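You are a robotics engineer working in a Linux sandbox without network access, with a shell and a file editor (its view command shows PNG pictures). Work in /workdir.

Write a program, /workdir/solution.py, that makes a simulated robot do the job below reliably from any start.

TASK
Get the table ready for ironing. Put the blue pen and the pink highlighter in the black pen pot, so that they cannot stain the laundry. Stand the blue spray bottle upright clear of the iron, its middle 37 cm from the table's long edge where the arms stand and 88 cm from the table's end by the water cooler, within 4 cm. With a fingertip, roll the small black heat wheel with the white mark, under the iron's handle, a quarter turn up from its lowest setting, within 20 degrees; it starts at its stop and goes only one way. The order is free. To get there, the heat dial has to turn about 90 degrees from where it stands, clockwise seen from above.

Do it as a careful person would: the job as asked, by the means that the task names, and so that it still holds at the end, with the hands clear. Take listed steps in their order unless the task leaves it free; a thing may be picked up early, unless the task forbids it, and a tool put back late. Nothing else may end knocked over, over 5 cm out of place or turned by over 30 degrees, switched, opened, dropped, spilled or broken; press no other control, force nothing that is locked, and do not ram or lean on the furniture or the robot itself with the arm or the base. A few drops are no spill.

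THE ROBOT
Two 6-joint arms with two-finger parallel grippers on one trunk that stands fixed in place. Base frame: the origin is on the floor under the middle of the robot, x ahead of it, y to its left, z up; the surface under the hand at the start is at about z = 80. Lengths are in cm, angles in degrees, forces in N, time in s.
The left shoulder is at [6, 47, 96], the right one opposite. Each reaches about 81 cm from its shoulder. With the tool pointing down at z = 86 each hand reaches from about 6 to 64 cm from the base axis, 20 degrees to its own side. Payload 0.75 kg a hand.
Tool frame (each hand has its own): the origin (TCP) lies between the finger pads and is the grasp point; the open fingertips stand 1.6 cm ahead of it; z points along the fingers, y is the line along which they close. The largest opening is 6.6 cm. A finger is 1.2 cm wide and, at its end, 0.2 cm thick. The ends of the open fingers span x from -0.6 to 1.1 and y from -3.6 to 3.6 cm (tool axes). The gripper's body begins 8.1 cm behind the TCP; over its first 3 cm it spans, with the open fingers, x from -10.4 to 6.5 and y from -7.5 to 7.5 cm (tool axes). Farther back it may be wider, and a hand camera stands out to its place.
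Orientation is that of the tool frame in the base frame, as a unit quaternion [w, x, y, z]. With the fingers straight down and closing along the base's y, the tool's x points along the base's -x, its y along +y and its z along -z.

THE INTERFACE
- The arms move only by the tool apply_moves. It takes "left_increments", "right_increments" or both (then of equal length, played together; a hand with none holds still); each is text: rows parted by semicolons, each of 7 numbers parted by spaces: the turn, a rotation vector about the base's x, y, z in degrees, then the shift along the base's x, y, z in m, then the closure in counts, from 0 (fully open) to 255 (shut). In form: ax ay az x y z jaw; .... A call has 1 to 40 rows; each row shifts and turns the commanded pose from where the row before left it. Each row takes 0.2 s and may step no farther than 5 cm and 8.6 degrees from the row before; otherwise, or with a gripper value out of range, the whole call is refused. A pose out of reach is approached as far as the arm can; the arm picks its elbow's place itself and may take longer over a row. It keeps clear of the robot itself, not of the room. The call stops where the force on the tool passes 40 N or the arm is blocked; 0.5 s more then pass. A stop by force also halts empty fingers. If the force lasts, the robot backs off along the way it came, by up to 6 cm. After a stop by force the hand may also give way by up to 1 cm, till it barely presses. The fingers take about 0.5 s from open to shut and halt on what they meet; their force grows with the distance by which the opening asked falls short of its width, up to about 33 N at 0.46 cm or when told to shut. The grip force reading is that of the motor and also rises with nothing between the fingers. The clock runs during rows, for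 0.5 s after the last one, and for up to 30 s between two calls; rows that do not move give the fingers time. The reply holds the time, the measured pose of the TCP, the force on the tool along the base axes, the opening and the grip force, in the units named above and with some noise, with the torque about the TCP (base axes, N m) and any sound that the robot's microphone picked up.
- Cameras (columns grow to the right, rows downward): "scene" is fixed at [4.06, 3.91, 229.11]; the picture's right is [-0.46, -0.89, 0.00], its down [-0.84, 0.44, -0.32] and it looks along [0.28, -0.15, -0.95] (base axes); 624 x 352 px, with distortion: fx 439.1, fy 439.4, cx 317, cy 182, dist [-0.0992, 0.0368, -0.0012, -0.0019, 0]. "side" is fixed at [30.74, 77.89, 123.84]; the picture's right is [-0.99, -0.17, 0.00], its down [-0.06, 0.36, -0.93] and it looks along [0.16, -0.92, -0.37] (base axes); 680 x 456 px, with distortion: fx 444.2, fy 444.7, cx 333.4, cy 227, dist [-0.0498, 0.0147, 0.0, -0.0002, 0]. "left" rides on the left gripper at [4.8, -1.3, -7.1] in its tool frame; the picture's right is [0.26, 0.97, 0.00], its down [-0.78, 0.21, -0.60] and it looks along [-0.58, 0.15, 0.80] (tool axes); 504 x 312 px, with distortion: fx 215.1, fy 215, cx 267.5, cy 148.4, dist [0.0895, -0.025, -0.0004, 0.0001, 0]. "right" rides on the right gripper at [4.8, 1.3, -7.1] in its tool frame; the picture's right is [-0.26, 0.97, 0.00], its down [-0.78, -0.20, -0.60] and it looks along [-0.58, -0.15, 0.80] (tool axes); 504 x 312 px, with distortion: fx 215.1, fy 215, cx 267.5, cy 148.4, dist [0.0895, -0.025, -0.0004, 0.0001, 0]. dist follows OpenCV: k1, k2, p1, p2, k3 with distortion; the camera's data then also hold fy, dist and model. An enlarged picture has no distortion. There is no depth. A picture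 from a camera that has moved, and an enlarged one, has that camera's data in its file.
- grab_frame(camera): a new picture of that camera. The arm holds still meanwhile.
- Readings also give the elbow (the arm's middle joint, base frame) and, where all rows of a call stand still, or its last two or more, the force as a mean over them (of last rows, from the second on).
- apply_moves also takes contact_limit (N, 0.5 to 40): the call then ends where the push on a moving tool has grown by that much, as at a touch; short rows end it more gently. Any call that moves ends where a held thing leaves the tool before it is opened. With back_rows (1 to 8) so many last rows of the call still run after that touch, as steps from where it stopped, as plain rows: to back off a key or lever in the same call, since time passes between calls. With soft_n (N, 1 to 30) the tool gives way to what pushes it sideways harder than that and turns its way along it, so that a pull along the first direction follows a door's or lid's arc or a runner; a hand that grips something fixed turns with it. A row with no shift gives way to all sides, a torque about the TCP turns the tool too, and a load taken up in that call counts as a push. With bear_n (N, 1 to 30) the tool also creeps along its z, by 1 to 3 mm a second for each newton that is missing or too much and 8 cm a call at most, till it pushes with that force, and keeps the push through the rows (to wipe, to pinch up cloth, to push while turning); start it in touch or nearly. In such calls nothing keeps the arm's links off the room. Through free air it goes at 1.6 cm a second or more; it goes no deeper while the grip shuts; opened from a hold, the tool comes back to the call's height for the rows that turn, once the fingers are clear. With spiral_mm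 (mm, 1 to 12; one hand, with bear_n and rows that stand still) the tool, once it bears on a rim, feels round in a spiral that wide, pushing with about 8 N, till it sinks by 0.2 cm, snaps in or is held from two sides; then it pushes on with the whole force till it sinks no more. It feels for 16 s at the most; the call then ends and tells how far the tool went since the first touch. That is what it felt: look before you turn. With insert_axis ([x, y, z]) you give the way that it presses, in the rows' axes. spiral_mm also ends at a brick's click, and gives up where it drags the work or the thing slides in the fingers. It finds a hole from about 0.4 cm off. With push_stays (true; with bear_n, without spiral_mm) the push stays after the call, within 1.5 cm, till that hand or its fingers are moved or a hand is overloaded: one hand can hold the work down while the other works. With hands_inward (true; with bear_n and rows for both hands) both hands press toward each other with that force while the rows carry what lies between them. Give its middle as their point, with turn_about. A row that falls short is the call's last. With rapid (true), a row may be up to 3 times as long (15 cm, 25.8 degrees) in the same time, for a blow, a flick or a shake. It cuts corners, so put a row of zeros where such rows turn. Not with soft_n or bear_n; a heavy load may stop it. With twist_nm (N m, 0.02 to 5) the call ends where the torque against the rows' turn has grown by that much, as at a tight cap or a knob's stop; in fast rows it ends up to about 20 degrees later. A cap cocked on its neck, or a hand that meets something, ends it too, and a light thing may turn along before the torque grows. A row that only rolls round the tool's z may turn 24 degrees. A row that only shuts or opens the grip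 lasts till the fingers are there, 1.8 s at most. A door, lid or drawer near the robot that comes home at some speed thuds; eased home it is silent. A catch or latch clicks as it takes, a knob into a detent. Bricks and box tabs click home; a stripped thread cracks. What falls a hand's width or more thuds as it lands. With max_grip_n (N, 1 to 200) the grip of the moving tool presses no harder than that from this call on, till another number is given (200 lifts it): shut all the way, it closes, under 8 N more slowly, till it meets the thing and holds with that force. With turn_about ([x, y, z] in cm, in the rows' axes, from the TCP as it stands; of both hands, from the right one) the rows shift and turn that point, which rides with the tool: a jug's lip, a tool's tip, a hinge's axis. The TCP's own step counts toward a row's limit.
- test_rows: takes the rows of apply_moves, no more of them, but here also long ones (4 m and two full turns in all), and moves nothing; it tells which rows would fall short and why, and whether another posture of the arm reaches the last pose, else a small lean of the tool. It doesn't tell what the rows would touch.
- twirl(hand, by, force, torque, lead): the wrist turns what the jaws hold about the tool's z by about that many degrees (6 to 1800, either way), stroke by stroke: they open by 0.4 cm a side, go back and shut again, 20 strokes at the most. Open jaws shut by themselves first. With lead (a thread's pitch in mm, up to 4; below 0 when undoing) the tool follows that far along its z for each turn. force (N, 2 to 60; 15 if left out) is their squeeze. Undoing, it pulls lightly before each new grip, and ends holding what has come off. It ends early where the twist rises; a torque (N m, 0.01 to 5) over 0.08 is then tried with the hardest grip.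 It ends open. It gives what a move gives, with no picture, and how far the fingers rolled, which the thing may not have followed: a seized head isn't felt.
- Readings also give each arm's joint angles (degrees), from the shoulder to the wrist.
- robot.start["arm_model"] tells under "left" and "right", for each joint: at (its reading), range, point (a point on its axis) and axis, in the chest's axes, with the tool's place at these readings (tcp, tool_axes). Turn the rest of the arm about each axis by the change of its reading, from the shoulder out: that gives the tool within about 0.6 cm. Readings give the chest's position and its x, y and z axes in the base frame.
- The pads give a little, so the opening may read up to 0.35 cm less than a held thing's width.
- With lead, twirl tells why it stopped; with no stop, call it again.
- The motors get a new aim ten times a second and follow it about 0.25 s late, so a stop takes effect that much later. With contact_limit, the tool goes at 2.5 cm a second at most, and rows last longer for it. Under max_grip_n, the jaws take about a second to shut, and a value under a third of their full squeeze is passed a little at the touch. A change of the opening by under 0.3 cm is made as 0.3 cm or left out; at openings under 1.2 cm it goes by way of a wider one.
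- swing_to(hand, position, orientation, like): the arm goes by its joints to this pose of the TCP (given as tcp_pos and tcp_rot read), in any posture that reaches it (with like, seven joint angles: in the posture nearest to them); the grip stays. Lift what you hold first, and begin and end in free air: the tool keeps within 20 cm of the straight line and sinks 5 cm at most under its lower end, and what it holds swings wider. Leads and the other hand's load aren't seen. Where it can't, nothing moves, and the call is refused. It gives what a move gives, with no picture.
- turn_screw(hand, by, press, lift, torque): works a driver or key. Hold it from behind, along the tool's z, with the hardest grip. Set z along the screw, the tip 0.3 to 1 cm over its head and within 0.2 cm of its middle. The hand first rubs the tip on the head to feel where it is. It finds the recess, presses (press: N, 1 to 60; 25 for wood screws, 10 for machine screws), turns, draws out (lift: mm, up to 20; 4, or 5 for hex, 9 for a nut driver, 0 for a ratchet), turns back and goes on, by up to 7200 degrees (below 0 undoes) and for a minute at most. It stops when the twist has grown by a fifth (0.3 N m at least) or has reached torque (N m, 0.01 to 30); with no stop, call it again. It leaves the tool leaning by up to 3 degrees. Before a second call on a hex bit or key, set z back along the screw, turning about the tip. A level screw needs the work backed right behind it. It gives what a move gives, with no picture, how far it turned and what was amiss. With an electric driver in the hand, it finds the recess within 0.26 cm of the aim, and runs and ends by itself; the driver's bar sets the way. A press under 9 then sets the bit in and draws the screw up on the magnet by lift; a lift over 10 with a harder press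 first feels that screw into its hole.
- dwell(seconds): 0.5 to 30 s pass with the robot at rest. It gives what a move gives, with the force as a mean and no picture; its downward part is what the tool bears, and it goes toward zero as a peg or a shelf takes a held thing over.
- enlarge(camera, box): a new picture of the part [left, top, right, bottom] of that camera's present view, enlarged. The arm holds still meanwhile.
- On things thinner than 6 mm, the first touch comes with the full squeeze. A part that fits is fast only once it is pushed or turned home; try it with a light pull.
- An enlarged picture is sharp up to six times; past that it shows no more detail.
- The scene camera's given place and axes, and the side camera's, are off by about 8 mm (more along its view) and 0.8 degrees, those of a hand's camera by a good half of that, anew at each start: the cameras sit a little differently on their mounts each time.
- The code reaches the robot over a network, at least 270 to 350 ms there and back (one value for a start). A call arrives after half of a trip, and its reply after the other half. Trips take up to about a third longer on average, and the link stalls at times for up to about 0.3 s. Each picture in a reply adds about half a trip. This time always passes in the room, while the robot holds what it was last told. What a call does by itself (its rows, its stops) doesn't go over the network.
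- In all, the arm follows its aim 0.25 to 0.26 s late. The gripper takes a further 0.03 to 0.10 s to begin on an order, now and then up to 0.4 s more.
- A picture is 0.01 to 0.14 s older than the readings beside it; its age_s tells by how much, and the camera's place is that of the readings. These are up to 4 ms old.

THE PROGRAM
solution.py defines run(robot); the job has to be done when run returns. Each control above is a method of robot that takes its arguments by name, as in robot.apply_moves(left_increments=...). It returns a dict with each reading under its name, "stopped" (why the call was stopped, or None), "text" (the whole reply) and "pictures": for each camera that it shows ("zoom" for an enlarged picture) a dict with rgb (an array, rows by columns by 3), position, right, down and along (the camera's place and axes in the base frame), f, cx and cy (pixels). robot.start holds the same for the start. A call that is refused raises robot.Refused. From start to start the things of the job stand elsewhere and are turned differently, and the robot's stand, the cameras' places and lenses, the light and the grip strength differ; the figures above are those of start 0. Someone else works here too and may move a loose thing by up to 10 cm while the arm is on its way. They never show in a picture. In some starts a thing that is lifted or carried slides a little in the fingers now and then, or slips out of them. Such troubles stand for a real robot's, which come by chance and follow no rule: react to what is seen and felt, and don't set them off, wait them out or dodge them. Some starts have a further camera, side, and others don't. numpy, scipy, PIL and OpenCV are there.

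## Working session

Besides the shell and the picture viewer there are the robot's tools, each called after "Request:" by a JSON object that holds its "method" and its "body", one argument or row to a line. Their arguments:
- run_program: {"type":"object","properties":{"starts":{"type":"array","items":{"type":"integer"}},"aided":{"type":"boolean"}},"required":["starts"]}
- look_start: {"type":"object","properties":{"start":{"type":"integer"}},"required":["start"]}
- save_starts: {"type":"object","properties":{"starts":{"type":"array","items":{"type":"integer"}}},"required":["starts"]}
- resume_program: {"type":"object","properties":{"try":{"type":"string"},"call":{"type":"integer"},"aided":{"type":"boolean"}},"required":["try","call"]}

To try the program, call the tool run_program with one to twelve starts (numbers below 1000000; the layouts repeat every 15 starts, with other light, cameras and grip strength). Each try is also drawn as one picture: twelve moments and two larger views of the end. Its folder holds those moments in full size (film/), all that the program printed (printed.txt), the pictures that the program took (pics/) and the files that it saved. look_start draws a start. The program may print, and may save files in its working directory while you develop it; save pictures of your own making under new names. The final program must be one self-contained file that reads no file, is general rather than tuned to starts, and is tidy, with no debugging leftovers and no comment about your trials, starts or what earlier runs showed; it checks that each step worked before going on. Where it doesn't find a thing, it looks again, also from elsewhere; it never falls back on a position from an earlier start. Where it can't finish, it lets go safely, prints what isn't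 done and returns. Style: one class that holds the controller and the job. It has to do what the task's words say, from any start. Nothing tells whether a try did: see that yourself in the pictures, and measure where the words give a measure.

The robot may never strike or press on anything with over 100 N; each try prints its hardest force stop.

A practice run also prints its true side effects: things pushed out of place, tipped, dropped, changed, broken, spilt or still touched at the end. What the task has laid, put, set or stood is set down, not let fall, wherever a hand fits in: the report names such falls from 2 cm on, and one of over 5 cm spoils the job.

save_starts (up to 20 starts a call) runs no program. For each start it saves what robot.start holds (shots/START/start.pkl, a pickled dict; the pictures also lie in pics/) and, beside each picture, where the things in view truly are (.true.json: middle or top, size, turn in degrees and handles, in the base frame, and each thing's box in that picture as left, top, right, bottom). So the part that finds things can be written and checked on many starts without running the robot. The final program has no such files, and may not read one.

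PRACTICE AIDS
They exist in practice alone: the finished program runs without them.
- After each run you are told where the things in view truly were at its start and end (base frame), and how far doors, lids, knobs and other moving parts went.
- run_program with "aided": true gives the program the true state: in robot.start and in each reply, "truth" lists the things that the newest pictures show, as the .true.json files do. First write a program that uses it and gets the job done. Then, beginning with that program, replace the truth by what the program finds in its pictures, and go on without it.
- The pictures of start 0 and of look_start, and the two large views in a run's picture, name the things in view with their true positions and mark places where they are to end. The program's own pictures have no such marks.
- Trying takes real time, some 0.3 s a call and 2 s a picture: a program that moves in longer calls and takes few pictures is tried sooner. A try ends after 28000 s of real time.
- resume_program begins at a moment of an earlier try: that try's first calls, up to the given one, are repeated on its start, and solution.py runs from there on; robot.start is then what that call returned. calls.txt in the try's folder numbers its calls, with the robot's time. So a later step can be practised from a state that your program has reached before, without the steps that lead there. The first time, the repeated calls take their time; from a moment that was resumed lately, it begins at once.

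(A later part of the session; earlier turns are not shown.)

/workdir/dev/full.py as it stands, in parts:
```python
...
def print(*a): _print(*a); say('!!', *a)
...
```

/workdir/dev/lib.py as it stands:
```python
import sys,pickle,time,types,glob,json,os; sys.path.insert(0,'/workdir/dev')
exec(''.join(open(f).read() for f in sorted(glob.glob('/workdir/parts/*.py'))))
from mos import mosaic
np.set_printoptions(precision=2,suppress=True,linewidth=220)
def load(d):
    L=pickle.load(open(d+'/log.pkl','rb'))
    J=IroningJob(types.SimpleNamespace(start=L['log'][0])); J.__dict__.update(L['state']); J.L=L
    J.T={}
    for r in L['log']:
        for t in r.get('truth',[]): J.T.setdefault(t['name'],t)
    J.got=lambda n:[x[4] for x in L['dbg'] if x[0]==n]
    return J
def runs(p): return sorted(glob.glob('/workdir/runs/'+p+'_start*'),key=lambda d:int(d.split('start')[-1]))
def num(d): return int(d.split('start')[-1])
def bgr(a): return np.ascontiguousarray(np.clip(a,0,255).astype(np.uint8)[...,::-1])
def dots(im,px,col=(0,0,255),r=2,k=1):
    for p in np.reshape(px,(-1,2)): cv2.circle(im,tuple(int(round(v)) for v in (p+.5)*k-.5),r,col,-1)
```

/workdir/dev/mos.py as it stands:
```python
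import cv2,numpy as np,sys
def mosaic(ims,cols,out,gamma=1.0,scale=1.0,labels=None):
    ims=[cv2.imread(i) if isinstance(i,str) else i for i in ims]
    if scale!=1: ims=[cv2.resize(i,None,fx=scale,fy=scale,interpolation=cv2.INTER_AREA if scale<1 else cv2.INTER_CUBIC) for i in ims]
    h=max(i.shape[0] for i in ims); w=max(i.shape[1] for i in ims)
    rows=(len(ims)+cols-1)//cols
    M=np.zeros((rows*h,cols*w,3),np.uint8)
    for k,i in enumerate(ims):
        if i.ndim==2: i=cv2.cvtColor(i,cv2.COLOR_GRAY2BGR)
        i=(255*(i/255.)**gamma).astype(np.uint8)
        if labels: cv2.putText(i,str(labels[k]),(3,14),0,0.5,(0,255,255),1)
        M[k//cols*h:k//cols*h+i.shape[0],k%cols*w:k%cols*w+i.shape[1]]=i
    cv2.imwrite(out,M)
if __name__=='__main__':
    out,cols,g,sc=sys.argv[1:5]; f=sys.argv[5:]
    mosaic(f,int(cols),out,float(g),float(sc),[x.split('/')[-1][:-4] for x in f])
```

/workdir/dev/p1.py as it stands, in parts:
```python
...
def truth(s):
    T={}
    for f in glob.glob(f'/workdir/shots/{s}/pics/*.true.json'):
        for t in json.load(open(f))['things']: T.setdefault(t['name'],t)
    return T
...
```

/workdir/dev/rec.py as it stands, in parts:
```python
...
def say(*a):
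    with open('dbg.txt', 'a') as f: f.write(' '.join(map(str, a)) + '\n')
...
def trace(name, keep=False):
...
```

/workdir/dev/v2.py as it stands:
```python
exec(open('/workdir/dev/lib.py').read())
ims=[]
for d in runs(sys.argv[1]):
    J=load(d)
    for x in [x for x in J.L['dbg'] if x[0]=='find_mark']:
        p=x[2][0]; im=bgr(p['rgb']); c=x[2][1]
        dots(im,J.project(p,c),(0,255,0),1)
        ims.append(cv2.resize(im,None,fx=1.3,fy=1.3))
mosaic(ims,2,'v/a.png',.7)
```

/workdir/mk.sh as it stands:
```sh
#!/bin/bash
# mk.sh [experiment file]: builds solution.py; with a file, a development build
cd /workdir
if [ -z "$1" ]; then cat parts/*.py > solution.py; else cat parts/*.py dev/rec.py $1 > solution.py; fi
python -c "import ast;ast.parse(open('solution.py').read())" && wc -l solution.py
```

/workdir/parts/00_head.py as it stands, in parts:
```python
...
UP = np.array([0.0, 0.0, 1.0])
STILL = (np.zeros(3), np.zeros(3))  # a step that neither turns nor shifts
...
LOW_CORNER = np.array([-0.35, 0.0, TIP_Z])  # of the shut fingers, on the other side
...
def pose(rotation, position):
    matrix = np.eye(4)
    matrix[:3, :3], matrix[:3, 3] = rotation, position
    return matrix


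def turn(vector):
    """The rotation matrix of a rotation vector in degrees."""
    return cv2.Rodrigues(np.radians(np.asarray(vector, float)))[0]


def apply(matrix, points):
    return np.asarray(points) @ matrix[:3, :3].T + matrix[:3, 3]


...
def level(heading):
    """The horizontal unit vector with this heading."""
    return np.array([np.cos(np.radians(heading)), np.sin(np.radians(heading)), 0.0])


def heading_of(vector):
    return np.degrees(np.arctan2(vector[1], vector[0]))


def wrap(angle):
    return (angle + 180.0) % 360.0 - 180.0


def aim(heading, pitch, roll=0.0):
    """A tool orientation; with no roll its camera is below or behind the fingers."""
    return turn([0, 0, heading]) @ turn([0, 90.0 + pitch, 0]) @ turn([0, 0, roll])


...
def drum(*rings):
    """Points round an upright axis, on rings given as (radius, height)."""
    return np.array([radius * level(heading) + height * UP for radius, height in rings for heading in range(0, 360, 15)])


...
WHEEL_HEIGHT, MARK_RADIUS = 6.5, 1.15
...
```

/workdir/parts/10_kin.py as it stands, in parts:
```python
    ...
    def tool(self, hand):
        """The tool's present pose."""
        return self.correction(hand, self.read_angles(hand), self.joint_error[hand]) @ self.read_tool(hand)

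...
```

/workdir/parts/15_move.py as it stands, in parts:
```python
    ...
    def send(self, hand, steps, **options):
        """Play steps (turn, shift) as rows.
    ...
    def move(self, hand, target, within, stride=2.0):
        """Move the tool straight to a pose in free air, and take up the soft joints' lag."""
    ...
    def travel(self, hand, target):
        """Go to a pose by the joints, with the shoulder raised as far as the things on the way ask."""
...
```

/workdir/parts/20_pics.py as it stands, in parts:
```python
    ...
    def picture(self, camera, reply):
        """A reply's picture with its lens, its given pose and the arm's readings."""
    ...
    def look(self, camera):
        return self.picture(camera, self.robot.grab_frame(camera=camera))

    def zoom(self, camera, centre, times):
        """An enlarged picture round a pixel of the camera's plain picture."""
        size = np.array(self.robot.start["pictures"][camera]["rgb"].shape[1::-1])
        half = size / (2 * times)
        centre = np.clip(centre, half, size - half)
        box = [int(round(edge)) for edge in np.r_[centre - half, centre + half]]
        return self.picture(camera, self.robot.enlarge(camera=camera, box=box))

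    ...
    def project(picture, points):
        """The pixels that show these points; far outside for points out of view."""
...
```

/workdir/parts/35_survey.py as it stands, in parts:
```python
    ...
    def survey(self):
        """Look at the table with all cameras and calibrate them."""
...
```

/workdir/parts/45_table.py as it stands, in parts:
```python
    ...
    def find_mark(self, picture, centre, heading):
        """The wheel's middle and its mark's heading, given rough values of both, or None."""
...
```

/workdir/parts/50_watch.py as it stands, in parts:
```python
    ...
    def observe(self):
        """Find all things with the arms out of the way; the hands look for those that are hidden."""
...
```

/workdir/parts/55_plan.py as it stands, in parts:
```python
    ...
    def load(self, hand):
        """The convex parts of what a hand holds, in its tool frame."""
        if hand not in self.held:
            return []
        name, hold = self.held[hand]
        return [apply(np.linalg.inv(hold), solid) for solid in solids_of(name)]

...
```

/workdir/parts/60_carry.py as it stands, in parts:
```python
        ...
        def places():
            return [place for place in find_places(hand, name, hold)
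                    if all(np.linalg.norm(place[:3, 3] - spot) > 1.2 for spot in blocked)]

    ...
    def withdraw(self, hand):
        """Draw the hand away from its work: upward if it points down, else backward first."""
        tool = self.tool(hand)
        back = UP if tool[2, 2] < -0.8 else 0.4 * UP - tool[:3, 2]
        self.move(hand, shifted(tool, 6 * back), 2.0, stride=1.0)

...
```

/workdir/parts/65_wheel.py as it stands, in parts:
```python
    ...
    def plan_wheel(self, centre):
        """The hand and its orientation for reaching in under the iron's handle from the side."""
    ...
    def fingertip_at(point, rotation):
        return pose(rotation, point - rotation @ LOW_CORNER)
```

```bash
cd /workdir && for s in 2 5; do awk '/plan_wheel/{p=1} p' runs/013_start$s/dbg.txt | grep -v grab_frame | sed 's/  */ /g' | cut -c1-170; done; sed -i 's/mosaic(ims,2/mosaic(ims,4/; s/fx=1.3,fy=1.3/fx=.75,fy=.75/' dev/v2.py; python dev/v2.py 013
```

```text
= plan_wheel [ 69.1 -21.4 86.5] -> [right, [[ 0.59 -0.18 0.79]
 [-0.27 -0.96 -0.02]
 [ 0.76 -0.2 -0.62]]] 0.1s
 #48 t118 r rows28 <57.91 -21.43 95.17 h-2 p40.5 r-164> F [-10 -8 2] w 0.0 21 q [ 35 24 90 -54 35 -86] 
 #49 t120 r rows4 <63.12 -20.97 91.27 h-1 p38.3 r-165> F [-13 -7 3] w 0.0 21 q [ 32 35 81 -58 31 -85] 
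= find_mark pic:right [ 69.1 -21.4 86.5] 88.50 -> [[ 69.77 -21.1 86.5 ], 89.37] 0.0s
 #51 t122 r rows3 <67.70 -21.86 89.10 h-1 p38.0 r-165> F [-15 -8 3] w 0.0 21 q [ 29 44 70 -54 30 -92] 
above tip r 1.23 a 214 z 87.85 turned 0 true 0 c [ 69.77 -21.1 86.5 ] iron [ 69. -23.3 87. 9. 0. 0. ]
> lower right <67.71 -21.83 87.75 h-1 p38.0 r-165> 
 #52 t126 r rows11 <68.17 -21.68 88.01 h-1 p36.4 r-165> F [-5 -1 10] w 0.0 21 q [ 29 46 70 -59 28 -86] 
= find_mark pic:right [ 69.77 -21.1 86.5 ] 89.37 -> None 0.0s
on tip r 0.72 a 225 z 86.79 turned 0 true -0 c [ 69.77 -21.1 86.5 ] iron [ 69. -23.3 87. 9. 0. 0. ]
 #54 t128 r rows5 <67.77 -21.56 88.01 h-1 p36.0 r-165> F [10 5 8] w 0.0 21 q [ 29 45 71 -61 28 -84] 
= find_mark pic:right [ 69.77 -21.1 86.5 ] 89.37 -> None 0.0s
on tip r 0.98 a 203 z 86.79 turned 0 true -0 c [ 69.77 -21.1 86.5 ] iron [ 69. -23.3 87. 9. 0. 0. ]
 #56 t130 r rows5 <67.40 -21.04 88.01 h-1 p35.8 r-165> F [-1 -2 9] w 0.0 21 q [ 30 45 72 -62 28 -83] 
= find_mark pic:right [ 69.77 -21.1 86.5 ] 89.37 -> None 0.0s
on tip r 1.27 a 174 z 86.80 turned 0 true 0 c [ 69.77 -21.1 86.5 ] iron [ 69. -23.3 87. 9. 0. 0. ]
 #58 t133 r rows5 <67.51 -20.44 88.02 h-1 p36.0 r-164> F [-13 -8 10] w 0.0 21 q [ 30 46 70 -61 29 -84] 
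= find_mark pic:right [ 69.77 -21.1 86.5 ] 89.37 -> None 0.0s
on tip r 1.38 a 148 z 86.81 turned 0 true 0 c [ 69.77 -21.1 86.5 ] iron [ 69. -23.3 87. 9. 0. 0. ]
 #60 t136 r rows5 <68.01 -20.14 88.01 h-1 p36.1 r-165> F [-13 -9 8] w 0.0 20 q [ 30 47 68 -58 30 -86] 
 #61 t136 r rows1 <67.95 -20.19 88.01 h-1 p36.9 r-165> F [-2 -2 2] w 0.0 21 q [ 30 47 67 -56 31 -89] 
 #62 t138 r rows1 <67.81 -20.32 88.02 h-2 p37.5 r-166> F [ 0 -1 -3] w 0.0 21 q [ 30 47 67 -55 31 -90] 
 #63 t139 r rows1 <67.79 -20.32 88.06 h-2 p37.6 r-165> F [ 4 3 -8] w 0.0 21 q [ 30 47 67 -55 31 -89] 
 #64 t140 r rows1 <68.04 -20.05 89.39 h-1 p36.1 r-164> F [15 11 -7] w 0.0 21 q [ 30 46 67 -56 31 -89] 
 #65 t141 r rows3 <64.42 -20.80 92.36 h-0 p37.1 r-164> F [17 10 -6] w 0.0 20 q [ 32 36 78 -56 31 -87] 
 #66 t142 r rows1 <63.95 -21.07 91.73 h-2 p37.8 r-165> F [12 7 -5] w 0.0 21 q [ 32 36 79 -57 32 -86] 
= find_mark pic:right [ 69.77 -21.1 86.5 ] 89.37 -> [[ 69.78 -21.15 86.5 ], 91.26] 0.0s
lifted tip r 4.78 a 178 z 90.48 turned -2 true 0 c [ 69.78 -21.15 86.5 ] iron [ 69. -23.3 87. 9. 0. 0. ]
 #68 t146 r rows8 <59.56 -20.75 98.01 h-2 p37.7 r-165> F [16 9 -4] w 0.0 21 q [ 35 25 85 -53 37 -90] 
= plan_wheel [ 74. -26.2 86.5] -> [right, [[ 0.58 -0.21 0.79]
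 [-0.29 -0.96 -0.04]
 [ 0.76 -0.2 -0.62]]] 0.1s
 #48 t115 r rows32 <62.35 -25.70 94.71 h-4 p40.5 r-165> F [-18 -9 0] w 0.0 26 q [ 29 28 85 -52 32 -97] 
 #49 t116 r rows4 <68.23 -26.01 91.40 h-2 p38.0 r-165> F [-18 -9 2] w 0.0 26 q [ 25 39 73 -52 27 -100] 
= find_mark pic:right [ 74. -26.2 86.5] 87.00 -> [[ 74.01 -25.89 86.5 ], 90.10] 0.0s
 #51 t118 r rows3 <71.86 -26.30 89.13 h-2 p37.9 r-165> F [-24 -12 2] w 0.0 26 q [ 24 48 62 -47 28 -107] 
 #52 t119 r rows1 <72.02 -26.51 89.19 h-3 p37.9 r-164> F [-23 -11 2] w 0.0 26 q [ 23 48 61 -46 28 -106] 
above tip r 1.11 a 212 z 87.94 turned 0 true 0 c [ 74.01 -25.89 86.5 ] iron [ 74. -28.3 87. 9. 0. 0. ]
> lower right <71.94 -26.56 87.75 h-3 p38.0 r-165> 
 #53 t122 r rows11 <72.52 -26.50 88.02 h-3 p36.3 r-164> F [3 2 8] w 0.0 26 q [ 23 50 61 -52 26 -101] 
= find_mark pic:right [ 74.01 -25.89 86.5 ] 90.10 -> None 0.0s
on tip r 0.69 a 235 z 86.80 turned 0 true -0 c [ 74.01 -25.89 86.5 ] iron [ 74. -28.3 87. 9. 0. 0. ]
 #55 t124 r rows5 <72.11 -26.55 87.98 h-3 p35.7 r-164> F [18 10 9] w 0.0 26 q [ 23 49 64 -55 25 -97] 
= find_mark pic:right [ 74.01 -25.89 86.5 ] 90.10 -> None 0.0s
on tip r 1.01 a 218 z 86.77 turned 0 true -0 c [ 74.01 -25.89 86.5 ] iron [ 74. -28.3 87. 9. 0. 0. ]
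 #57 t127 r rows5 <71.73 -26.05 87.97 h-2 p35.4 r-164> F [14 6 9] w 0.0 26 q [ 24 48 65 -57 25 -95] 
= find_mark pic:right [ 74.01 -25.89 86.5 ] 90.10 -> None 0.0s
on tip r 1.18 a 186 z 86.76 turned 0 true 0 c [ 74.01 -25.89 86.5 ] iron [ 74. -28.3 87. 9. 0. 0. ]
 #59 t129 r rows5 <71.47 -25.52 87.98 h-2 p35.7 r-164> F [-17 -10 11] w 0.0 26 q [ 25 48 64 -57 26 -95] 
= find_mark pic:right [ 74.01 -25.89 86.5 ] 90.10 -> None 0.0s
on tip r 1.50 a 164 z 86.78 turned 0 true 0 c [ 74.01 -25.89 86.5 ] iron [ 74. -28.3 87. 9. 0. 0. ]
 #61 t131 r rows5 <71.98 -25.03 88.02 h-3 p36.0 r-164> F [-15 -9 10] w 0.0 26 q [ 25 50 61 -53 27 -99] 
 #62 t133 r rows1 <71.86 -25.15 88.05 h-3 p37.2 r-165> F [-4 -2 2] w 0.0 26 q [ 25 50 61 -50 28 -102] 
 #63 t134 r rows1 <71.81 -25.07 88.05 h-3 p37.0 r-164> F [16 7 -1] w 0.0 26 q [ 25 50 61 -51 28 -101] 
 #64 t135 r rows1 <71.70 -25.02 88.08 h-3 p37.6 r-165> F [ 0 -1 -6] w 0.0 26 q [ 25 50 61 -50 29 -102] 
 #65 t136 r rows1 <71.98 -24.91 88.59 h-3 p36.9 r-164> F [-3 0 -8] w 0.0 26 q [ 25 50 60 -50 29 -102] 
 #66 t136 r rows1 <72.24 -25.03 89.67 h-2 p35.5 r-164> F [28 14 -7] w 0.0 26 q [ 25 49 60 -51 28 -101] 
 #67 t138 r rows3 <68.60 -25.59 92.43 h-3 p37.1 r-165> F [22 11 -6] w 0.0 25 q [ 26 40 72 -52 28 -100] 
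 #68 t139 r rows1 <68.07 -25.77 91.59 h-3 p38.3 r-165> F [23 12 -6] w 0.0 25 q [ 26 39 73 -52 28 -100] 
= find_mark pic:right [ 74.01 -25.89 86.5 ] 90.10 -> [[ 74.03 -25.88 86.5 ], 90.06] 0.0s
lifted tip r 4.92 a 178 z 90.34 turned 0 true 0 c [ 74.03 -25.88 86.5 ] iron [ 74. -28.3 87. 9. 0. 0. ]
 #70 t142 r rows8 <63.48 -25.40 98.05 h-3 p37.9 r-165> F [19 10 -4] w 0.0 26 q [ 29 27 82 -50 32 -101] 
```

View /workdir/v/a.png

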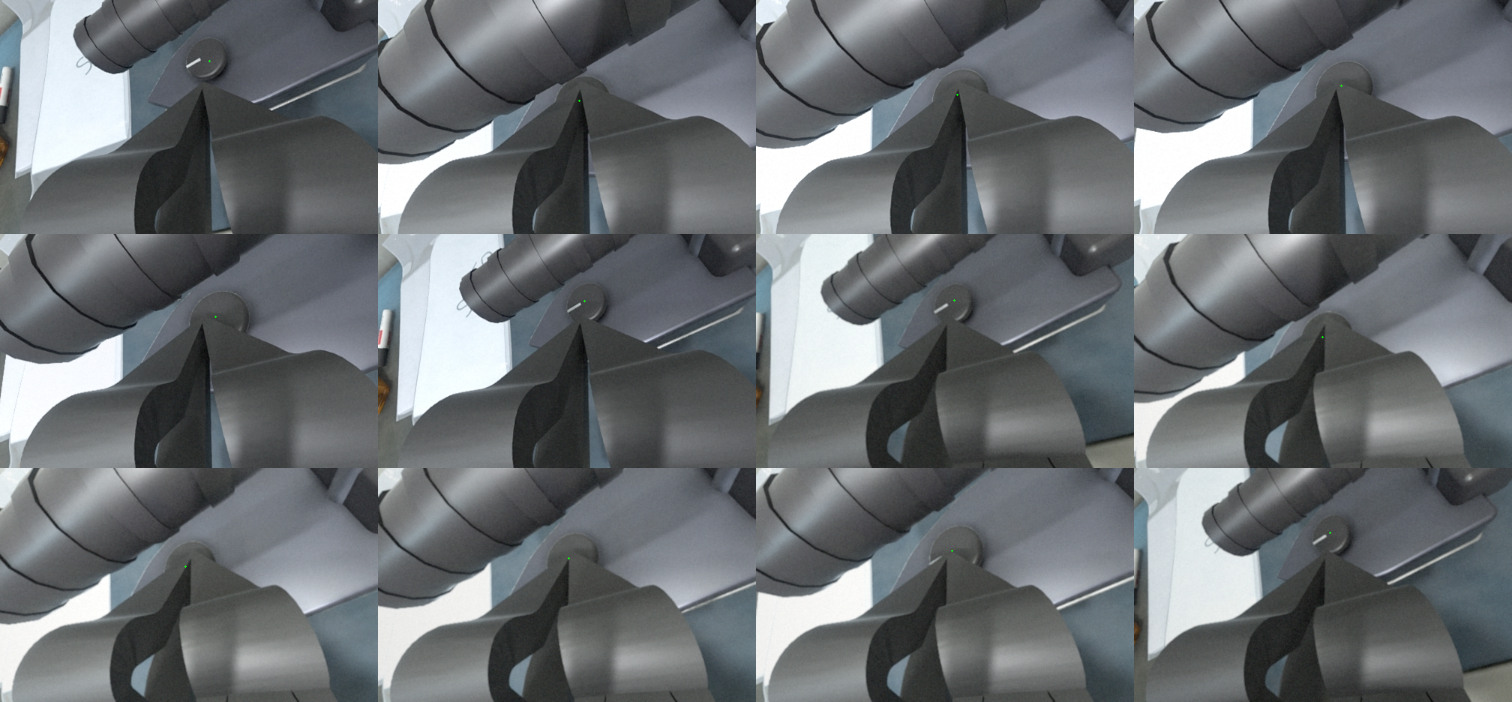

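```bash
cd /workdir && python - <<'E'
import pickle
L=pickle.load(open('runs/013_start2/log.pkl','rb'))
for t in L['log'][-1]['truth']:
    if t['name'] in('heat dial','black iron'): print(t)
print(L['log'][54]['text'])
E
cat > dev/e6.py <<'E'
for n in ('lower',): trace(n)
for n in ('find_mark','plan_wheel'): trace(n,True)
def experiment(j):
    j.survey(); j.observe()
    iron=j.places['iron']; c=iron[:3,3]+WHEEL_HEIGHT*UP; m=heading_of(iron[:3,0])
    h,R=j.plan_wheel(c); hd=heading_of(R[:,2]); j.opening[h]=0
    j.travel(h,j.fingertip_at(c-12*R[:,2],R)); j.move(h,j.fingertip_at(c-7*R[:,2],R),.7)
    c,m=j.find_mark(j.look(h),c,m); m0=m
    def st(tag):
        t=apply(j.tool(h),LOW_CORNER); say(tag,'tip r %.2f a %.0f z %.2f'%(np.linalg.norm((t-c)[:2]),heading_of(t-c)%360,t[2]),'turned %.0f'%wrap(m0-m),'true %.0f'%(j.robot.truth['wheel'][5]*10),'iron',j.robot.truth.get('iron')[:4])
        return t
    for F,r in ((4,1.9),(8,1.6),(13,1.6)):
        say('=========',F,r)
        a=hd+180+40
        j.move(h,j.fingertip_at(c+(r+.4)*level(a)+1.2*UP,R),.3); st('above')
        j.send(h,[STILL]*10,bear_n=F,insert_axis=[0,0,-1])
        for k in range(3):
            t=st('on')
            a=heading_of(t-c); step=25; path=[t]+[c+r*level(a-step*s) for s in (.33,.67,1)]
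            j.send(h,[(np.zeros(3),(q-p)*[1,1,0]) for p,q in zip(path,path[1:])]+[STILL]*2,bear_n=F,insert_axis=[0,0,-1])
        st('end')
        j.send(h,[(np.zeros(3),UP*.7)]*3); st('up')
        j.move(h,j.fingertip_at(c-7*R[:,2],R),1); c,m=j.find_mark(j.look(h),c,m) or (c,m); st('lifted')
    j.withdraw(h)
E
./mk.sh dev/e6.py
```

```text
{'name': 'heat dial', 'centre': [69.0, -21.0, 86.3], 'handles': [[69.0, -21.0, 86.5]], 'moves': 'turns', 'axis': [0.0, 0.0, -1.0], 'pivot': [69.0, -21.0, 85.2], 'now': 0.0, 'shut_open': [0.0, 210.0]}
{'name': 'black iron', 'centre': [69.0, -23.3, 87.0], 'size': [21.7, 11.1, 14.0], 'yaw': 90.0, 'tilt': 0, 'foot_top_z': [80.0, 94.0], 'handles': [[69.0, -22.5, 92.5]]}
time: 128.0
left_tcp_pos: [28.59, 62.64, 112.72]
left_tcp_rot: [-0.023, -0.301, 0.953, -0.004]
left_wrist_force: [1.4, 1.2, 0.5]
left_mean force: [1.06, 0.97, 0.48]
left_ft_torque: [0.01, 0.02, 0.0]
left_gripper_width: 6.6
left_grasp_force: 0.0
left_joint angles: [-34.4, -13.1, 0.0, 91.4, -0.3, 104.4, 0.5]
left_elbow: [5.21, 46.4, 126.61]
right_tcp_pos: [67.77, -21.87, 87.98]
right_tcp_rot: [-0.068, 0.878, -0.157, 0.446]
right_wrist_force: [9.8, 5.1, 8.4]
right_mean force: [9.77, 4.93, 8.01]
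right_ft_torque: [0.02, -0.06, -0.09]
right_gripper_width: 0.0
right_grasp_force: 20.9
right_joint angles: [29.3, 45.0, 0.0, 71.2, -61.3, 28.1, -83.6]
right_elbow: [28.2, -34.6, 113.0]
right joints allow a turn about the tool's z of: [260.0, -90.0]
chest position: [-0.01, 0.01, 95.99]
chest axes: [[1.0, 0.0, 0.0002], [0.0, 1.0, -0.0001], [-0.0002, 0.0001, 1.0]]
1265 solution.py
```

Request:
{"method": "run_program", "body": {
  "starts": [2],
  "aided": true
}}

```text
start 2: the program ran to its end; ended at 168 s after 80 calls; force stops 0; side effects: none; picture: runs/014_start2/film.png
truly, at the start (base frame, cm): heat dial middle [69.0, -21.0, 86.3], turned to 0.0 degrees (shut 0.0, open 210.0); pen middle [48.3, 34.1, 80.5], turned 100.0 degrees; pen pot middle [42.4, 8.4, 84.9], turned 173.0 degrees; highlighter middle [31.9, -21.3, 80.8], turned -103.0 degrees; blue spray bottle middle [51.0, -5.0, 86.9], turned -90.0 degrees; packing table top [84.0, 17.0, 80.0], turned -90.0 degrees; strip of tape middle [36.5, -79.8, 80.0], turned -90.0 degrees; strip of tape middle [42.5, -79.8, 80.0], turned -90.0 degrees; trigger middle [51.0, -1.5, 94.3], turned to -0.0 degrees (shut 0.0, open 20.0); spray head middle [51.0, -3.9, 89.5], turned -90.0 degrees; strip of tape middle [48.5, -79.8, 80.0], turned -90.0 degrees; creased handkerchief middle [65.8, -61.3, 80.1], its own corners [[51.8, -48.6, 80.1], [52.8, -73.4, 80.2], [78.2, -73.1, 80.1], [77.3, -48.2, 80.1]], 100% lying open
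truly, at the end (base frame, cm): heat dial middle [69.0, -21.0, 86.3], turned to 0.0 degrees (shut 0.0, open 210.0); pen middle [48.3, 34.1, 80.5], turned 100.0 degrees; pen pot middle [42.4, 8.4, 84.9], turned 173.0 degrees; highlighter middle [31.9, -21.3, 80.8], turned -103.0 degrees; blue spray bottle middle [51.0, -5.0, 86.9], turned -90.0 degrees; packing table top [84.0, 17.0, 80.0], turned -90.0 degrees; spray head middle [51.0, -3.9, 89.5], turned -90.0 degrees; black iron middle [69.0, -23.3, 87.0], turned 90.0 degrees; trigger middle [51.0, -1.5, 94.3], turned to -0.0 degrees (shut 0.0, open 20.0); pack of narrow bags middle [83.8, 1.9, 80.9], its own corners [[58.3, 21.2, 80.2], [61.5, -4.1, 80.8], [111.0, -13.9, 80.4], [112.3, -0.7, 80.6]], 100% lying open; yellow iron cord middle [91.8, -38.4, 81.0]; iron rest middle [99.2, -21.0, 80.4], turned 14.0 degrees
truly, parts that move: heat dial turns from 0 (shut) to 210 (open) degrees: 0 at the start, 0 to 0 on the way, 0 at the end; trigger turns from 0 (shut) to 20 (open) degrees: -0 at the start, -0 to -0 on the way, -0 at the end
```

```bash
cd /workdir && for s in 2; do awk '/plan_wheel/{p=1} p' runs/014_start$s/dbg.txt | grep -v grab_frame | sed 's/  */ /g' | cut -c1-170; done
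```

```text
= plan_wheel [ 69.25 -21.4 86.5 ] -> [right, [[ 0.59 -0.18 0.79]
 [-0.27 -0.96 -0.02]
 [ 0.76 -0.2 -0.62]]] 0.1s
 #48 t115 r rows28 <57.93 -21.45 95.15 h-2 p40.3 r-165> F [-12 -8 2] w 0.0 21 q [ 35 25 90 -54 36 -86] 
 #49 t117 r rows3 <62.46 -21.00 91.95 h-1 p38.3 r-165> F [-12 -7 3] w 0.0 21 q [ 33 34 82 -58 31 -85] 
= find_mark pic:right [ 69.25 -21.4 86.5 ] 88.50 -> [[ 69.84 -21.12 86.5 ], 89.94] 0.0s
========= 4 1.9
 #51 t119 r rows3 <66.99 -22.68 88.82 h-1 p37.9 r-165> F [-15 -8 3] w 0.0 21 q [ 28 42 74 -56 29 -89] 
above tip r 2.33 a 220 z 87.57 turned 0 true 0 iron [ 69. -23.3 87. 9. ]
 #52 t122 r rows10 <67.44 -22.54 88.06 h-1 p36.7 r-165> F [-6 -2 9] w 0.0 21 q [ 28 44 73 -61 27 -84] 
on tip r 1.88 a 226 z 86.83 turned 0 true 0 iron [ 69. -23.3 87. 9. ]
 #53 t124 r rows5 <67.17 -21.84 88.05 h-1 p36.3 r-164> F [4 1 8] w 0.0 21 q [ 29 44 73 -62 27 -83] 
on tip r 1.70 a 202 z 86.83 turned 0 true 0 iron [ 69. -23.3 87. 9. ]
 #54 t126 r rows5 <66.81 -21.15 88.04 h-0 p36.3 r-164> F [-8 -7 8] w 0.0 20 q [ 30 44 74 -62 28 -82] 
on tip r 1.94 a 178 z 86.82 turned 0 true 0 iron [ 69. -23.3 87. 9. ]
 #55 t128 r rows5 <67.01 -20.41 88.04 h-1 p36.3 r-164> F [-11 -9 9] w 0.0 21 q [ 31 45 71 -61 29 -83] 
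end tip r 1.92 a 155 z 86.82 turned 0 true 0 iron [ 69. -23.3 87. 9. ]
 #56 t129 r rows3 <66.84 -20.57 88.09 h-1 p37.8 r-165> F [ 0 -1 0] w 0.0 20 q [ 31 45 71 -57 30 -88] 
up tip r 2.03 a 162 z 86.84 turned 0 true 0 iron [ 69. -23.3 87. 9. ]
 #57 t131 r rows3 <63.35 -21.03 90.69 h-2 p38.9 r-166> F [16 8 -7] w 0.0 21 q [ 32 36 80 -57 32 -86] 
 #58 t132 r rows1 <63.19 -21.05 91.86 h-2 p38.5 r-165> F [ 8 4 -7] w 0.0 21 q [ 32 35 80 -56 32 -86] 
= find_mark pic:right [ 69.84 -21.12 86.5 ] 89.94 -> [[ 69.77 -21.15 86.5 ], 89.13] 0.0s
lifted tip r 5.54 a 178 z 90.60 turned 1 true 0 iron [ 69. -23.3 87. 9. ]
========= 8 1.6
 #60 t134 r rows3 <66.72 -22.31 91.10 h-1 p36.8 r-164> F [-15 -8 3] w 0.0 21 q [ 29 40 74 -56 30 -88] 
 #61 t135 r rows2 <67.15 -22.52 89.02 h-1 p37.7 r-165> F [-15 -6 4] w 0.0 21 q [ 29 42 73 -57 29 -88] 
above tip r 2.03 a 220 z 87.77 turned 1 true 0 iron [ 69. -23.3 87. 9. ]
 #62 t138 r rows10 <67.76 -22.21 88.03 h-1 p35.9 r-164> F [ 0 1 10] w 0.0 21 q [ 29 44 73 -62 27 -82] 
on tip r 1.33 a 227 z 86.82 turned 1 true 0 iron [ 69. -23.3 87. 9. ]
 #63 t140 r rows5 <67.55 -21.94 88.04 h-0 p35.4 r-164> F [ 8 4 11] w 0.0 21 q [ 29 44 73 -64 27 -80] 
on tip r 1.32 a 212 z 86.84 turned 1 true 0 iron [ 69. -23.3 87. 9. ]
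 #64 t142 r rows5 <67.07 -21.37 88.06 h0 p35.2 r-164> F [ 6 2 11] w 0.0 21 q [ 30 44 74 -66 27 -78] 
on tip r 1.59 a 184 z 86.86 turned 1 true -0 iron [ 69. -23.3 87. 9. ]
 #65 t144 r rows5 <66.98 -20.81 88.06 h0 p35.4 r-164> F [-9 -7 12] w 0.0 21 q [ 30 44 73 -65 28 -79] 
end tip r 1.74 a 165 z 86.86 turned 1 true 0 iron [ 69. -23.3 87. 9. ]
 #66 t145 r rows3 <66.73 -20.95 88.07 h-1 p36.8 r-165> F [2 0 3] w 0.0 22 q [ 30 44 73 -61 29 -84] 
up tip r 1.98 a 172 z 86.84 turned 1 true 0 iron [ 69. -23.3 87. 9. ]
 #67 t147 r rows3 <63.11 -21.19 89.90 h-2 p39.9 r-166> F [16 9 -7] w 0.0 20 q [ 32 37 80 -57 32 -86] 
 #68 t148 r rows2 <63.03 -21.08 91.88 h-2 p38.7 r-165> F [ 8 4 -7] w 0.0 21 q [ 32 35 80 -56 32 -87] 
= find_mark pic:right [ 69.77 -21.15 86.5 ] 89.13 -> [[ 69.83 -21.15 86.5 ], 89.77] 0.0s
lifted tip r 5.76 a 179 z 90.62 turned 0 true 0 iron [ 69. -23.3 87. 9. ]
========= 13 1.6
 #70 t150 r rows3 <66.90 -22.33 90.96 h-1 p36.5 r-164> F [-16 -7 3] w 0.0 21 q [ 29 40 74 -56 29 -89] 
 #71 t152 r rows2 <67.31 -22.49 88.99 h-1 p37.7 r-165> F [-16 -8 4] w 0.0 21 q [ 28 43 72 -56 29 -89] 
above tip r 1.93 a 221 z 87.74 turned 0 true 0 iron [ 69. -23.3 87. 9. ]
 #72 t155 r rows10 <67.97 -22.12 88.00 h-0 p35.3 r-164> F [-6 -2 14] w 0.0 20 q [ 28 45 72 -64 26 -81] 
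on tip r 1.15 a 230 z 86.80 turned 0 true -0 iron [ 69. -23.3 87. 9. ]
 #73 t156 r rows5 <67.62 -22.00 88.02 h0 p34.6 r-164> F [ 7 4 14] w 0.0 21 q [ 29 44 74 -67 26 -78] 
on tip r 1.32 a 215 z 86.84 turned 0 true 0 iron [ 69. -23.3 87. 9. ]
 #74 t158 r rows5 <67.21 -21.46 88.02 h0 p34.5 r-163> F [ 8 2 16] w 0.0 21 q [ 30 44 74 -68 26 -76] 
on tip r 1.50 a 188 z 86.84 turned 0 true -0 iron [ 69. -23.3 87. 9. ]
 #75 t160 r rows5 <67.05 -20.84 88.03 h0 p34.4 r-163> F [-11 -7 17] w 0.0 21 q [ 30 44 74 -68 27 -76] 
end tip r 1.70 a 166 z 86.85 turned 0 true 0 iron [ 69. -23.3 87. 9. ]
 #76 t162 r rows3 <66.74 -20.94 88.03 h-0 p36.0 r-164> F [-2 -4 9] w 0.0 21 q [ 30 44 74 -64 28 -81] 
up tip r 2.01 a 171 z 86.82 turned 0 true 0 iron [ 69. -23.3 87. 9. ]
 #77 t163 r rows3 <62.91 -21.24 88.57 h-3 p40.6 r-167> F [15 8 -7] w 0.0 21 q [ 32 38 80 -58 32 -85] 
 #78 t165 r rows2 <62.95 -21.11 91.50 h-2 p39.0 r-166> F [ 1 1 -8] w 0.0 21 q [ 32 35 80 -56 32 -87] 
= find_mark pic:right [ 69.83 -21.15 86.5 ] 89.77 -> [[ 69.81 -21.13 86.5 ], 90.08] 0.0s
lifted tip r 5.83 a 179 z 90.23 turned -0 true 0 iron [ 69. -23.3 87. 9. ]
 #80 t168 r rows8 <58.97 -20.83 98.58 h-2 p37.9 r-165> F [15 9 -4] w 0.0 21 q [ 36 24 86 -52 37 -90] 
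```

```bash
cd /workdir && python - <<'E'
import pickle,glob
for d in sorted(glob.glob('runs/00[67]_*')):
    L=pickle.load(open(d+'/log.pkl','rb')); L=L['log'] if isinstance(L,dict) else L
    print(d[9:],'side' in L[0]['pictures'],end='; ')
E
python - <<'E'
import cv2,sys
sys.path.insert(0,'/workdir/dev')
exec(open('/workdir/dev/lib.py').read())
J=load('/workdir/runs/013_start5'); ims=[]
X=[x for x in J.L['dbg'] if x[0]=='find_mark']
for x in [X[0],X[1],X[3],X[4]]:
    p=x[2][0]; im=bgr(p['rgb']); c=x[2][1] if x[4] is None else x[4][0]
    k=4; im=cv2.resize(im,None,fx=k,fy=k,interpolation=cv2.INTER_CUBIC)
    dots(im,J.project(p,c+drum((1.85,0),(0,0))),(0,255,0),1,k)
    T=p['pose']@np.linalg.inv(J.mounts['right']['pose']@pose(turn(J.camera_error['right'][:3]),J.camera_error['right'][3:]))
    dots(im,J.project(p,apply(T,[LOW_CORNER,[.85,0,1.6]])),(0,0,255),2,k)
    ims.append(im[60*k:170*k,190*k:350*k])
mosaic(ims,2,'/workdir/v/a.png',.6)
E
```

```text
start2 True; start0 True; start1 True; start10 True; start11 True; start12 True; start14 True; start3 True; start5 True; start6 True; start7 True; start8 True; start9 True; 
```

View /workdir/v/a.png

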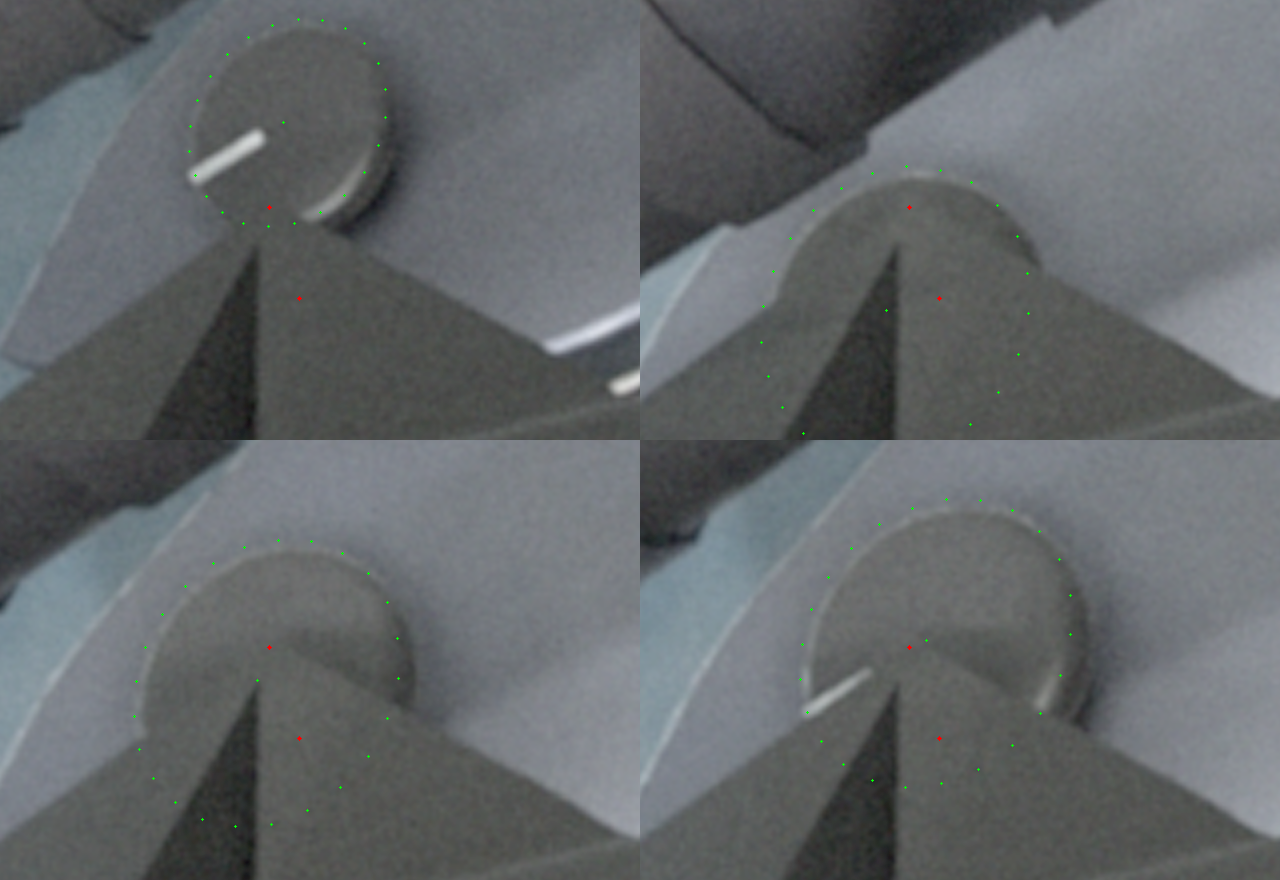

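```bash
cd /workdir && cat > dev/e6.py <<'E'
for n in ('find_mark',): trace(n,True)
def experiment(j):
    j.survey(); j.observe()
    iron=j.places['iron']; c=iron[:3,3]+WHEEL_HEIGHT*UP; m=heading_of(iron[:3,0])
    h,R=j.plan_wheel(c); hd=heading_of(R[:,2]); j.opening[h]=0
    j.travel(h,j.fingertip_at(c-12*R[:,2],R)); j.move(h,j.fingertip_at(c-7*R[:,2],R),.7)
    c,m=j.find_mark(j.look(h),c,m); m0=m
    def at(p,R,P): return pose(R,p-R@P)
    def st(tag,P):
        t=apply(j.tool(h),P); say(tag,'tip',t-c,'r %.2f a %.0f'%(np.linalg.norm((t-c)[:2]),heading_of(t-c)%360),'TRUE %.1f'%(j.robot.truth['wheel'][5]*10),'iron',j.robot.truth.get('iron')[:4])
        return t
    def side(): j.zoom('side',j.project(j.picture('side',j.robot.start),c+UP),6)
    Z=np.zeros(3)
    for name,op,pitch,roll,P in (('V1',0,38,-165,[-.6,0,1.6]),('V2',0,45,180,[-.6,0,1.6]),('V3',2.6,38,-165,None)):
        say('=========',name); R=aim(hd,pitch,roll); j.opening[h]=op
        if P is None: P=max(([-.6,s*op/2,1.6] for s in(-1,1)),key=lambda p:(R@p)[2]); say(P,R@P)
        P=np.array(P)
        a=hd+180+30 if name!='V3' else (hd+135 if (R@P)[1]<(R@[-.6,0,1.6])[1] else hd+270)
        j.move(h,at(c-5*R[:,2],R,P),1)
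        j.move(h,at(c+1.7*level(a)+.6*UP,R,P),.3); st('above',P)
        j.send(h,[(Z,-.6*UP)]*4); t=st('on',P); side()
        a=heading_of(t-c); path=[t]+[c+1.4*level(a-s) for s in (10,20,30,40,50,60)]
        j.send(h,[(Z,(q-p)*[1,1,0]) for p,q in zip(path,path[1:])]); st('end',P)
        j.send(h,[(Z,UP*1.2)]*3); st('up',P)
    say('========= V4'); R=aim(hd,33,180); j.opening[h]=6.6
    P=np.array(max(([-.6,s*3.3,1.6] for s in(-1,1)),key=lambda p:(R@p)[1])); X,Y=level(hd),level(hd+90)
    j.move(h,at(c-5*R[:,2]+2.5*Y,R,P),1)
    j.move(h,at(c+2.5*Y-.3*X-.75*UP,R,P),.25); st('beside',P); j.look(h)
    for k in range(3): j.send(h,[(Z,-.2*Y)]*2); st('in',P)
    side(); j.look(h)
    for k in range(3): j.send(h,[(Z,.22*X)]*2); st('along',P)
    j.look(h)
    j.send(h,[(Z,.6*Y)]*2); st('out',P)
    j.withdraw(h)
E
./mk.sh dev/e6.py
```

```text
1275 solution.py
```

Request:
{"method": "run_program", "body": {
  "starts": [5],
  "aided": true
}}

```text
start 5: the program ran to its end; ended at 119 s after 54 calls; force stops 0; side effects: iron dial is still touched; picture: runs/015_start5/film.png
truly, at the start (base frame, cm): heat dial middle [74.0, -26.0, 86.3], turned to 0.0 degrees (shut 0.0, open 210.0); pen middle [37.7, 16.8, 80.5], turned 22.0 degrees; pen pot middle [48.1, 4.1, 84.9], turned -78.0 degrees; highlighter middle [40.7, -25.3, 80.8], turned 51.0 degrees; blue spray bottle middle [56.0, -10.0, 86.9], turned -90.0 degrees; packing table top [89.0, 12.0, 80.0], turned -90.0 degrees; strip of tape middle [41.5, -84.8, 80.0], turned -90.0 degrees; strip of tape middle [47.5, -84.8, 80.0], turned -90.0 degrees; trigger middle [56.0, -6.5, 94.3], turned to -0.0 degrees (shut 0.0, open 20.0); spray head middle [56.0, -8.9, 89.5], turned -90.0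 degrees; strip of tape middle [53.5, -84.8, 80.0], turned -90.0 degrees
truly, at the end (base frame, cm): heat dial middle [74.0, -26.0, 86.3], turned to -0.0 degrees (shut 0.0, open 210.0); pen middle [37.7, 16.8, 80.5], turned 22.0 degrees; pen pot middle [48.1, 4.1, 84.9], turned -78.0 degrees; highlighter middle [40.7, -25.3, 80.8], turned 51.0 degrees; blue spray bottle middle [56.0, -10.0, 86.9], turned -90.0 degrees; packing table top [89.0, 12.0, 80.0], turned -90.0 degrees; black iron middle [74.0, -28.3, 87.0], turned 90.0 degrees; spray head middle [56.0, -8.9, 89.5], turned -90.0 degrees; trigger middle [56.0, -6.5, 94.3], turned to -0.0 degrees (shut 0.0, open 20.0); yellow iron cord middle [96.8, -43.4, 81.0]; pack of narrow bags middle [88.8, -3.1, 80.9], its own corners [[63.3, 16.2, 80.2], [66.5, -9.1, 80.8], [116.0, -18.9, 80.4], [117.3, -5.7, 80.6]], 100% lying open; iron rest middle [104.2, -26.0, 80.4], turned 14.0 degrees; pack of wide bags middle [98.1, 6.2, 80.7], its own corners [[75.3, 17.8, 80.5], [74.8, -4.8, 80.4], [119.5, -5.3, 84.2], [119.7, 17.2, 84.1]], 100% lying open; creased handkerchief middle [70.8, -66.3, 80.1], its own corners [[56.8, -53.6, 80.1], [57.8, -78.4, 80.2], [83.2, -78.1, 80.1], [82.3, -53.2, 80.1]], 100% lying open
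truly, parts that move: heat dial turns from 0 (shut) to 210 (open) degrees: 0 at the start, 0 to 0 on the way, -0 at the end; trigger turns from 0 (shut) to 20 (open) degrees: -0 at the start, -0 to -0 on the way, -0 at the end
, in side
    def side(): j.zoom('side',j.project(j.picture('side',j.robot.start),c+UP),6)
                                        ~~~~~~~~~^^^^^^^^^^^^^^^^^^^^^^
  File "solution.py", line 414, in picture
    picture["pose"] = self.camera_pose(picture, self.camera_error, self.joint_error)
                      ~~~~~~~~~~~~~~~~^^^^^^^^^^^^^^^^^^^^^^^^^^^^^^^^^^^^^^^^^^^^^^
  File "solution.py", line 448, in camera_pose
    mounted = picture["given"] @ pose(turn(camera_error[camera][:3]), camera_error[camera][3:])
                                           ~~~~~~~~~~~~^^^^^^^^
KeyError: 'side'
```

```bash
cd /workdir && for s in 5; do awk '/find_mark/{p=1} p' runs/015_start$s/dbg.txt | grep -v grab_frame | sed 's/  */ /g' | cut -c1-170; done; ls runs/015_start5/pics | tail -18 | grep png
```

```text
= find_mark pic:right [ 74.1 -26.3 86.5] 87.00 -> [[ 74.14 -25.98 86.5 ], 89.65] 0.0s
========= V1
 #51 t115 r rows2 <69.27 -25.62 91.12 h-3 p37.6 r-165> F [-20 -10 2] w 0.0 26 q [ 26 42 70 -51 28 -100] 
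 #52 t116 r rows2 <71.60 -27.03 88.31 h-3 p38.2 r-166> F [-22 -10 4] w 0.0 26 q [ 23 48 64 -49 27 -104] 
 #53 t117 r rows1 <71.88 -26.82 88.56 h-3 p37.9 r-165> F [-23 -9 4] w 0.0 26 q [ 23 48 63 -48 27 -105] 
above tip [-1.35 -0.73 0.62] r 1.53 a 208 TRUE 0.0 iron [ 74. -28.3 87. 9. ]
 #54 t119 r rows4 <72.33 -26.68 88.11 h-2 p36.1 r-164> F [-11 -5 11] w 0.0 26 q [ 23 49 63 -53 25 -100] 
on tip [-0.85 -0.58 0.21] r 1.03 a 214 TRUE -0.0 iron [ 74. -28.3 87. 9. ]
Traceback (most recent call last):
 File "solution.py", line 1239, in run
 try: experiment(job)
 ~~~~~~~~~~^^^^^
 File "solution.py", line 1262, in experiment
 j.send(h,[(Z,-.6*UP)]*4); t=st('on',P); side()
 ~~~~^^
 File "solution.py", line 1253, in side
 def side(): j.zoom('side',j.project(j.picture('side',j.robot.start),c+UP),6)
 ~~~~~~~~~^^^^^^^^^^^^^^^^^^^^^^
 File "solution.py", line 414, in picture
 picture["pose"] = self.camera_pose(picture, self.camera_error, self.joint_error)
 ~~~~~~~~~~~~~~~~^^^^^^^^^^^^^^^^^^^^^^^^^^^^^^^^^^^^^^^^^^^^^^
 File "solution.py", line 448, in camera_pose
 mounted = picture["given"] @ pose(turn(camera_error[camera][:3]), camera_error[camera][3:])
 ~~~~~~~~~~~~^^^^^^^^
KeyError: 'side'

047_right.png
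051_scene.png
052_zoom.png
053_zoom.png
054_zoom.png
055_zoom.png
056_zoom.png
057_zoom.png
061_right.png
```

```bash
cd /workdir && sed -i "s/^    j.survey(); j.observe()/    j.survey(); j.observe(); j.camera_error['side']=np.zeros(6)/" dev/e6.py && ./mk.sh dev/e6.py
```

```text
1275 solution.py
```

Request:
{"method": "run_program", "body": {
  "starts": [5],
  "aided": true
}}

```text
start 5: the program ran to its end; ended at 163 s after 90 calls; force stops 0; side effects: none; picture: runs/016_start5/film.png
truly, at the start (base frame, cm): heat dial middle [74.0, -26.0, 86.3], turned to 0.0 degrees (shut 0.0, open 210.0); pen middle [37.7, 16.8, 80.5], turned 22.0 degrees; pen pot middle [48.1, 4.1, 84.9], turned -78.0 degrees; highlighter middle [40.7, -25.3, 80.8], turned 51.0 degrees; blue spray bottle middle [56.0, -10.0, 86.9], turned -90.0 degrees; packing table top [89.0, 12.0, 80.0], turned -90.0 degrees; strip of tape middle [41.5, -84.8, 80.0], turned -90.0 degrees; strip of tape middle [47.5, -84.8, 80.0], turned -90.0 degrees; trigger middle [56.0, -6.5, 94.3], turned to -0.0 degrees (shut 0.0, open 20.0); spray head middle [56.0, -8.9, 89.5], turned -90.0 degrees; strip of tape middle [53.5, -84.8, 80.0], turned -90.0 degrees
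truly, at the end (base frame, cm): heat dial middle [75.3, -25.6, 86.3], turned to 26.5 degrees (shut 0.0, open 210.0); pen middle [37.7, 16.8, 80.5], turned 22.0 degrees; pen pot middle [48.1, 4.1, 84.9], turned -78.0 degrees; highlighter middle [40.7, -25.3, 80.8], turned 51.0 degrees; blue spray bottle middle [56.0, -10.0, 86.9], turned -90.0 degrees; packing table top [89.0, 12.0, 80.0], turned -90.0 degrees; black iron middle [75.1, -27.9, 87.0], turned 84.0 degrees; spray head middle [56.0, -8.9, 89.5], turned -90.0 degrees; trigger middle [56.0, -6.5, 94.3], turned to -0.0 degrees (shut 0.0, open 20.0); pack of narrow bags middle [88.8, -3.1, 80.9], its own corners [[63.3, 16.2, 80.2], [66.5, -9.1, 80.8], [116.0, -18.9, 80.4], [117.3, -5.7, 80.6]], 100% lying open; yellow iron cord middle [96.7, -43.2, 81.0]; iron rest middle [104.2, -26.0, 80.4], turned 14.0 degrees; creased handkerchief middle [70.8, -66.3, 80.1], its own corners [[56.8, -53.6, 80.1], [57.8, -78.4, 80.2], [83.2, -78.1, 80.1], [82.3, -53.2, 80.1]], 100% lying open; pack of wide bags middle [98.1, 6.2, 80.7], its own corners [[75.3, 17.8, 80.5], [74.8, -4.8, 80.4], [119.5, -5.3, 84.2], [119.7, 17.2, 84.1]], 100% lying open
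truly, parts that move: heat dial turns from 0 (shut) to 210 (open) degrees: 0 at the start, 0 to 27.4 on the way, 26.5 at the end; trigger turns from 0 (shut) to 20 (open) degrees: -0 at the start, -0 to -0 on the way, -0 at the end
```

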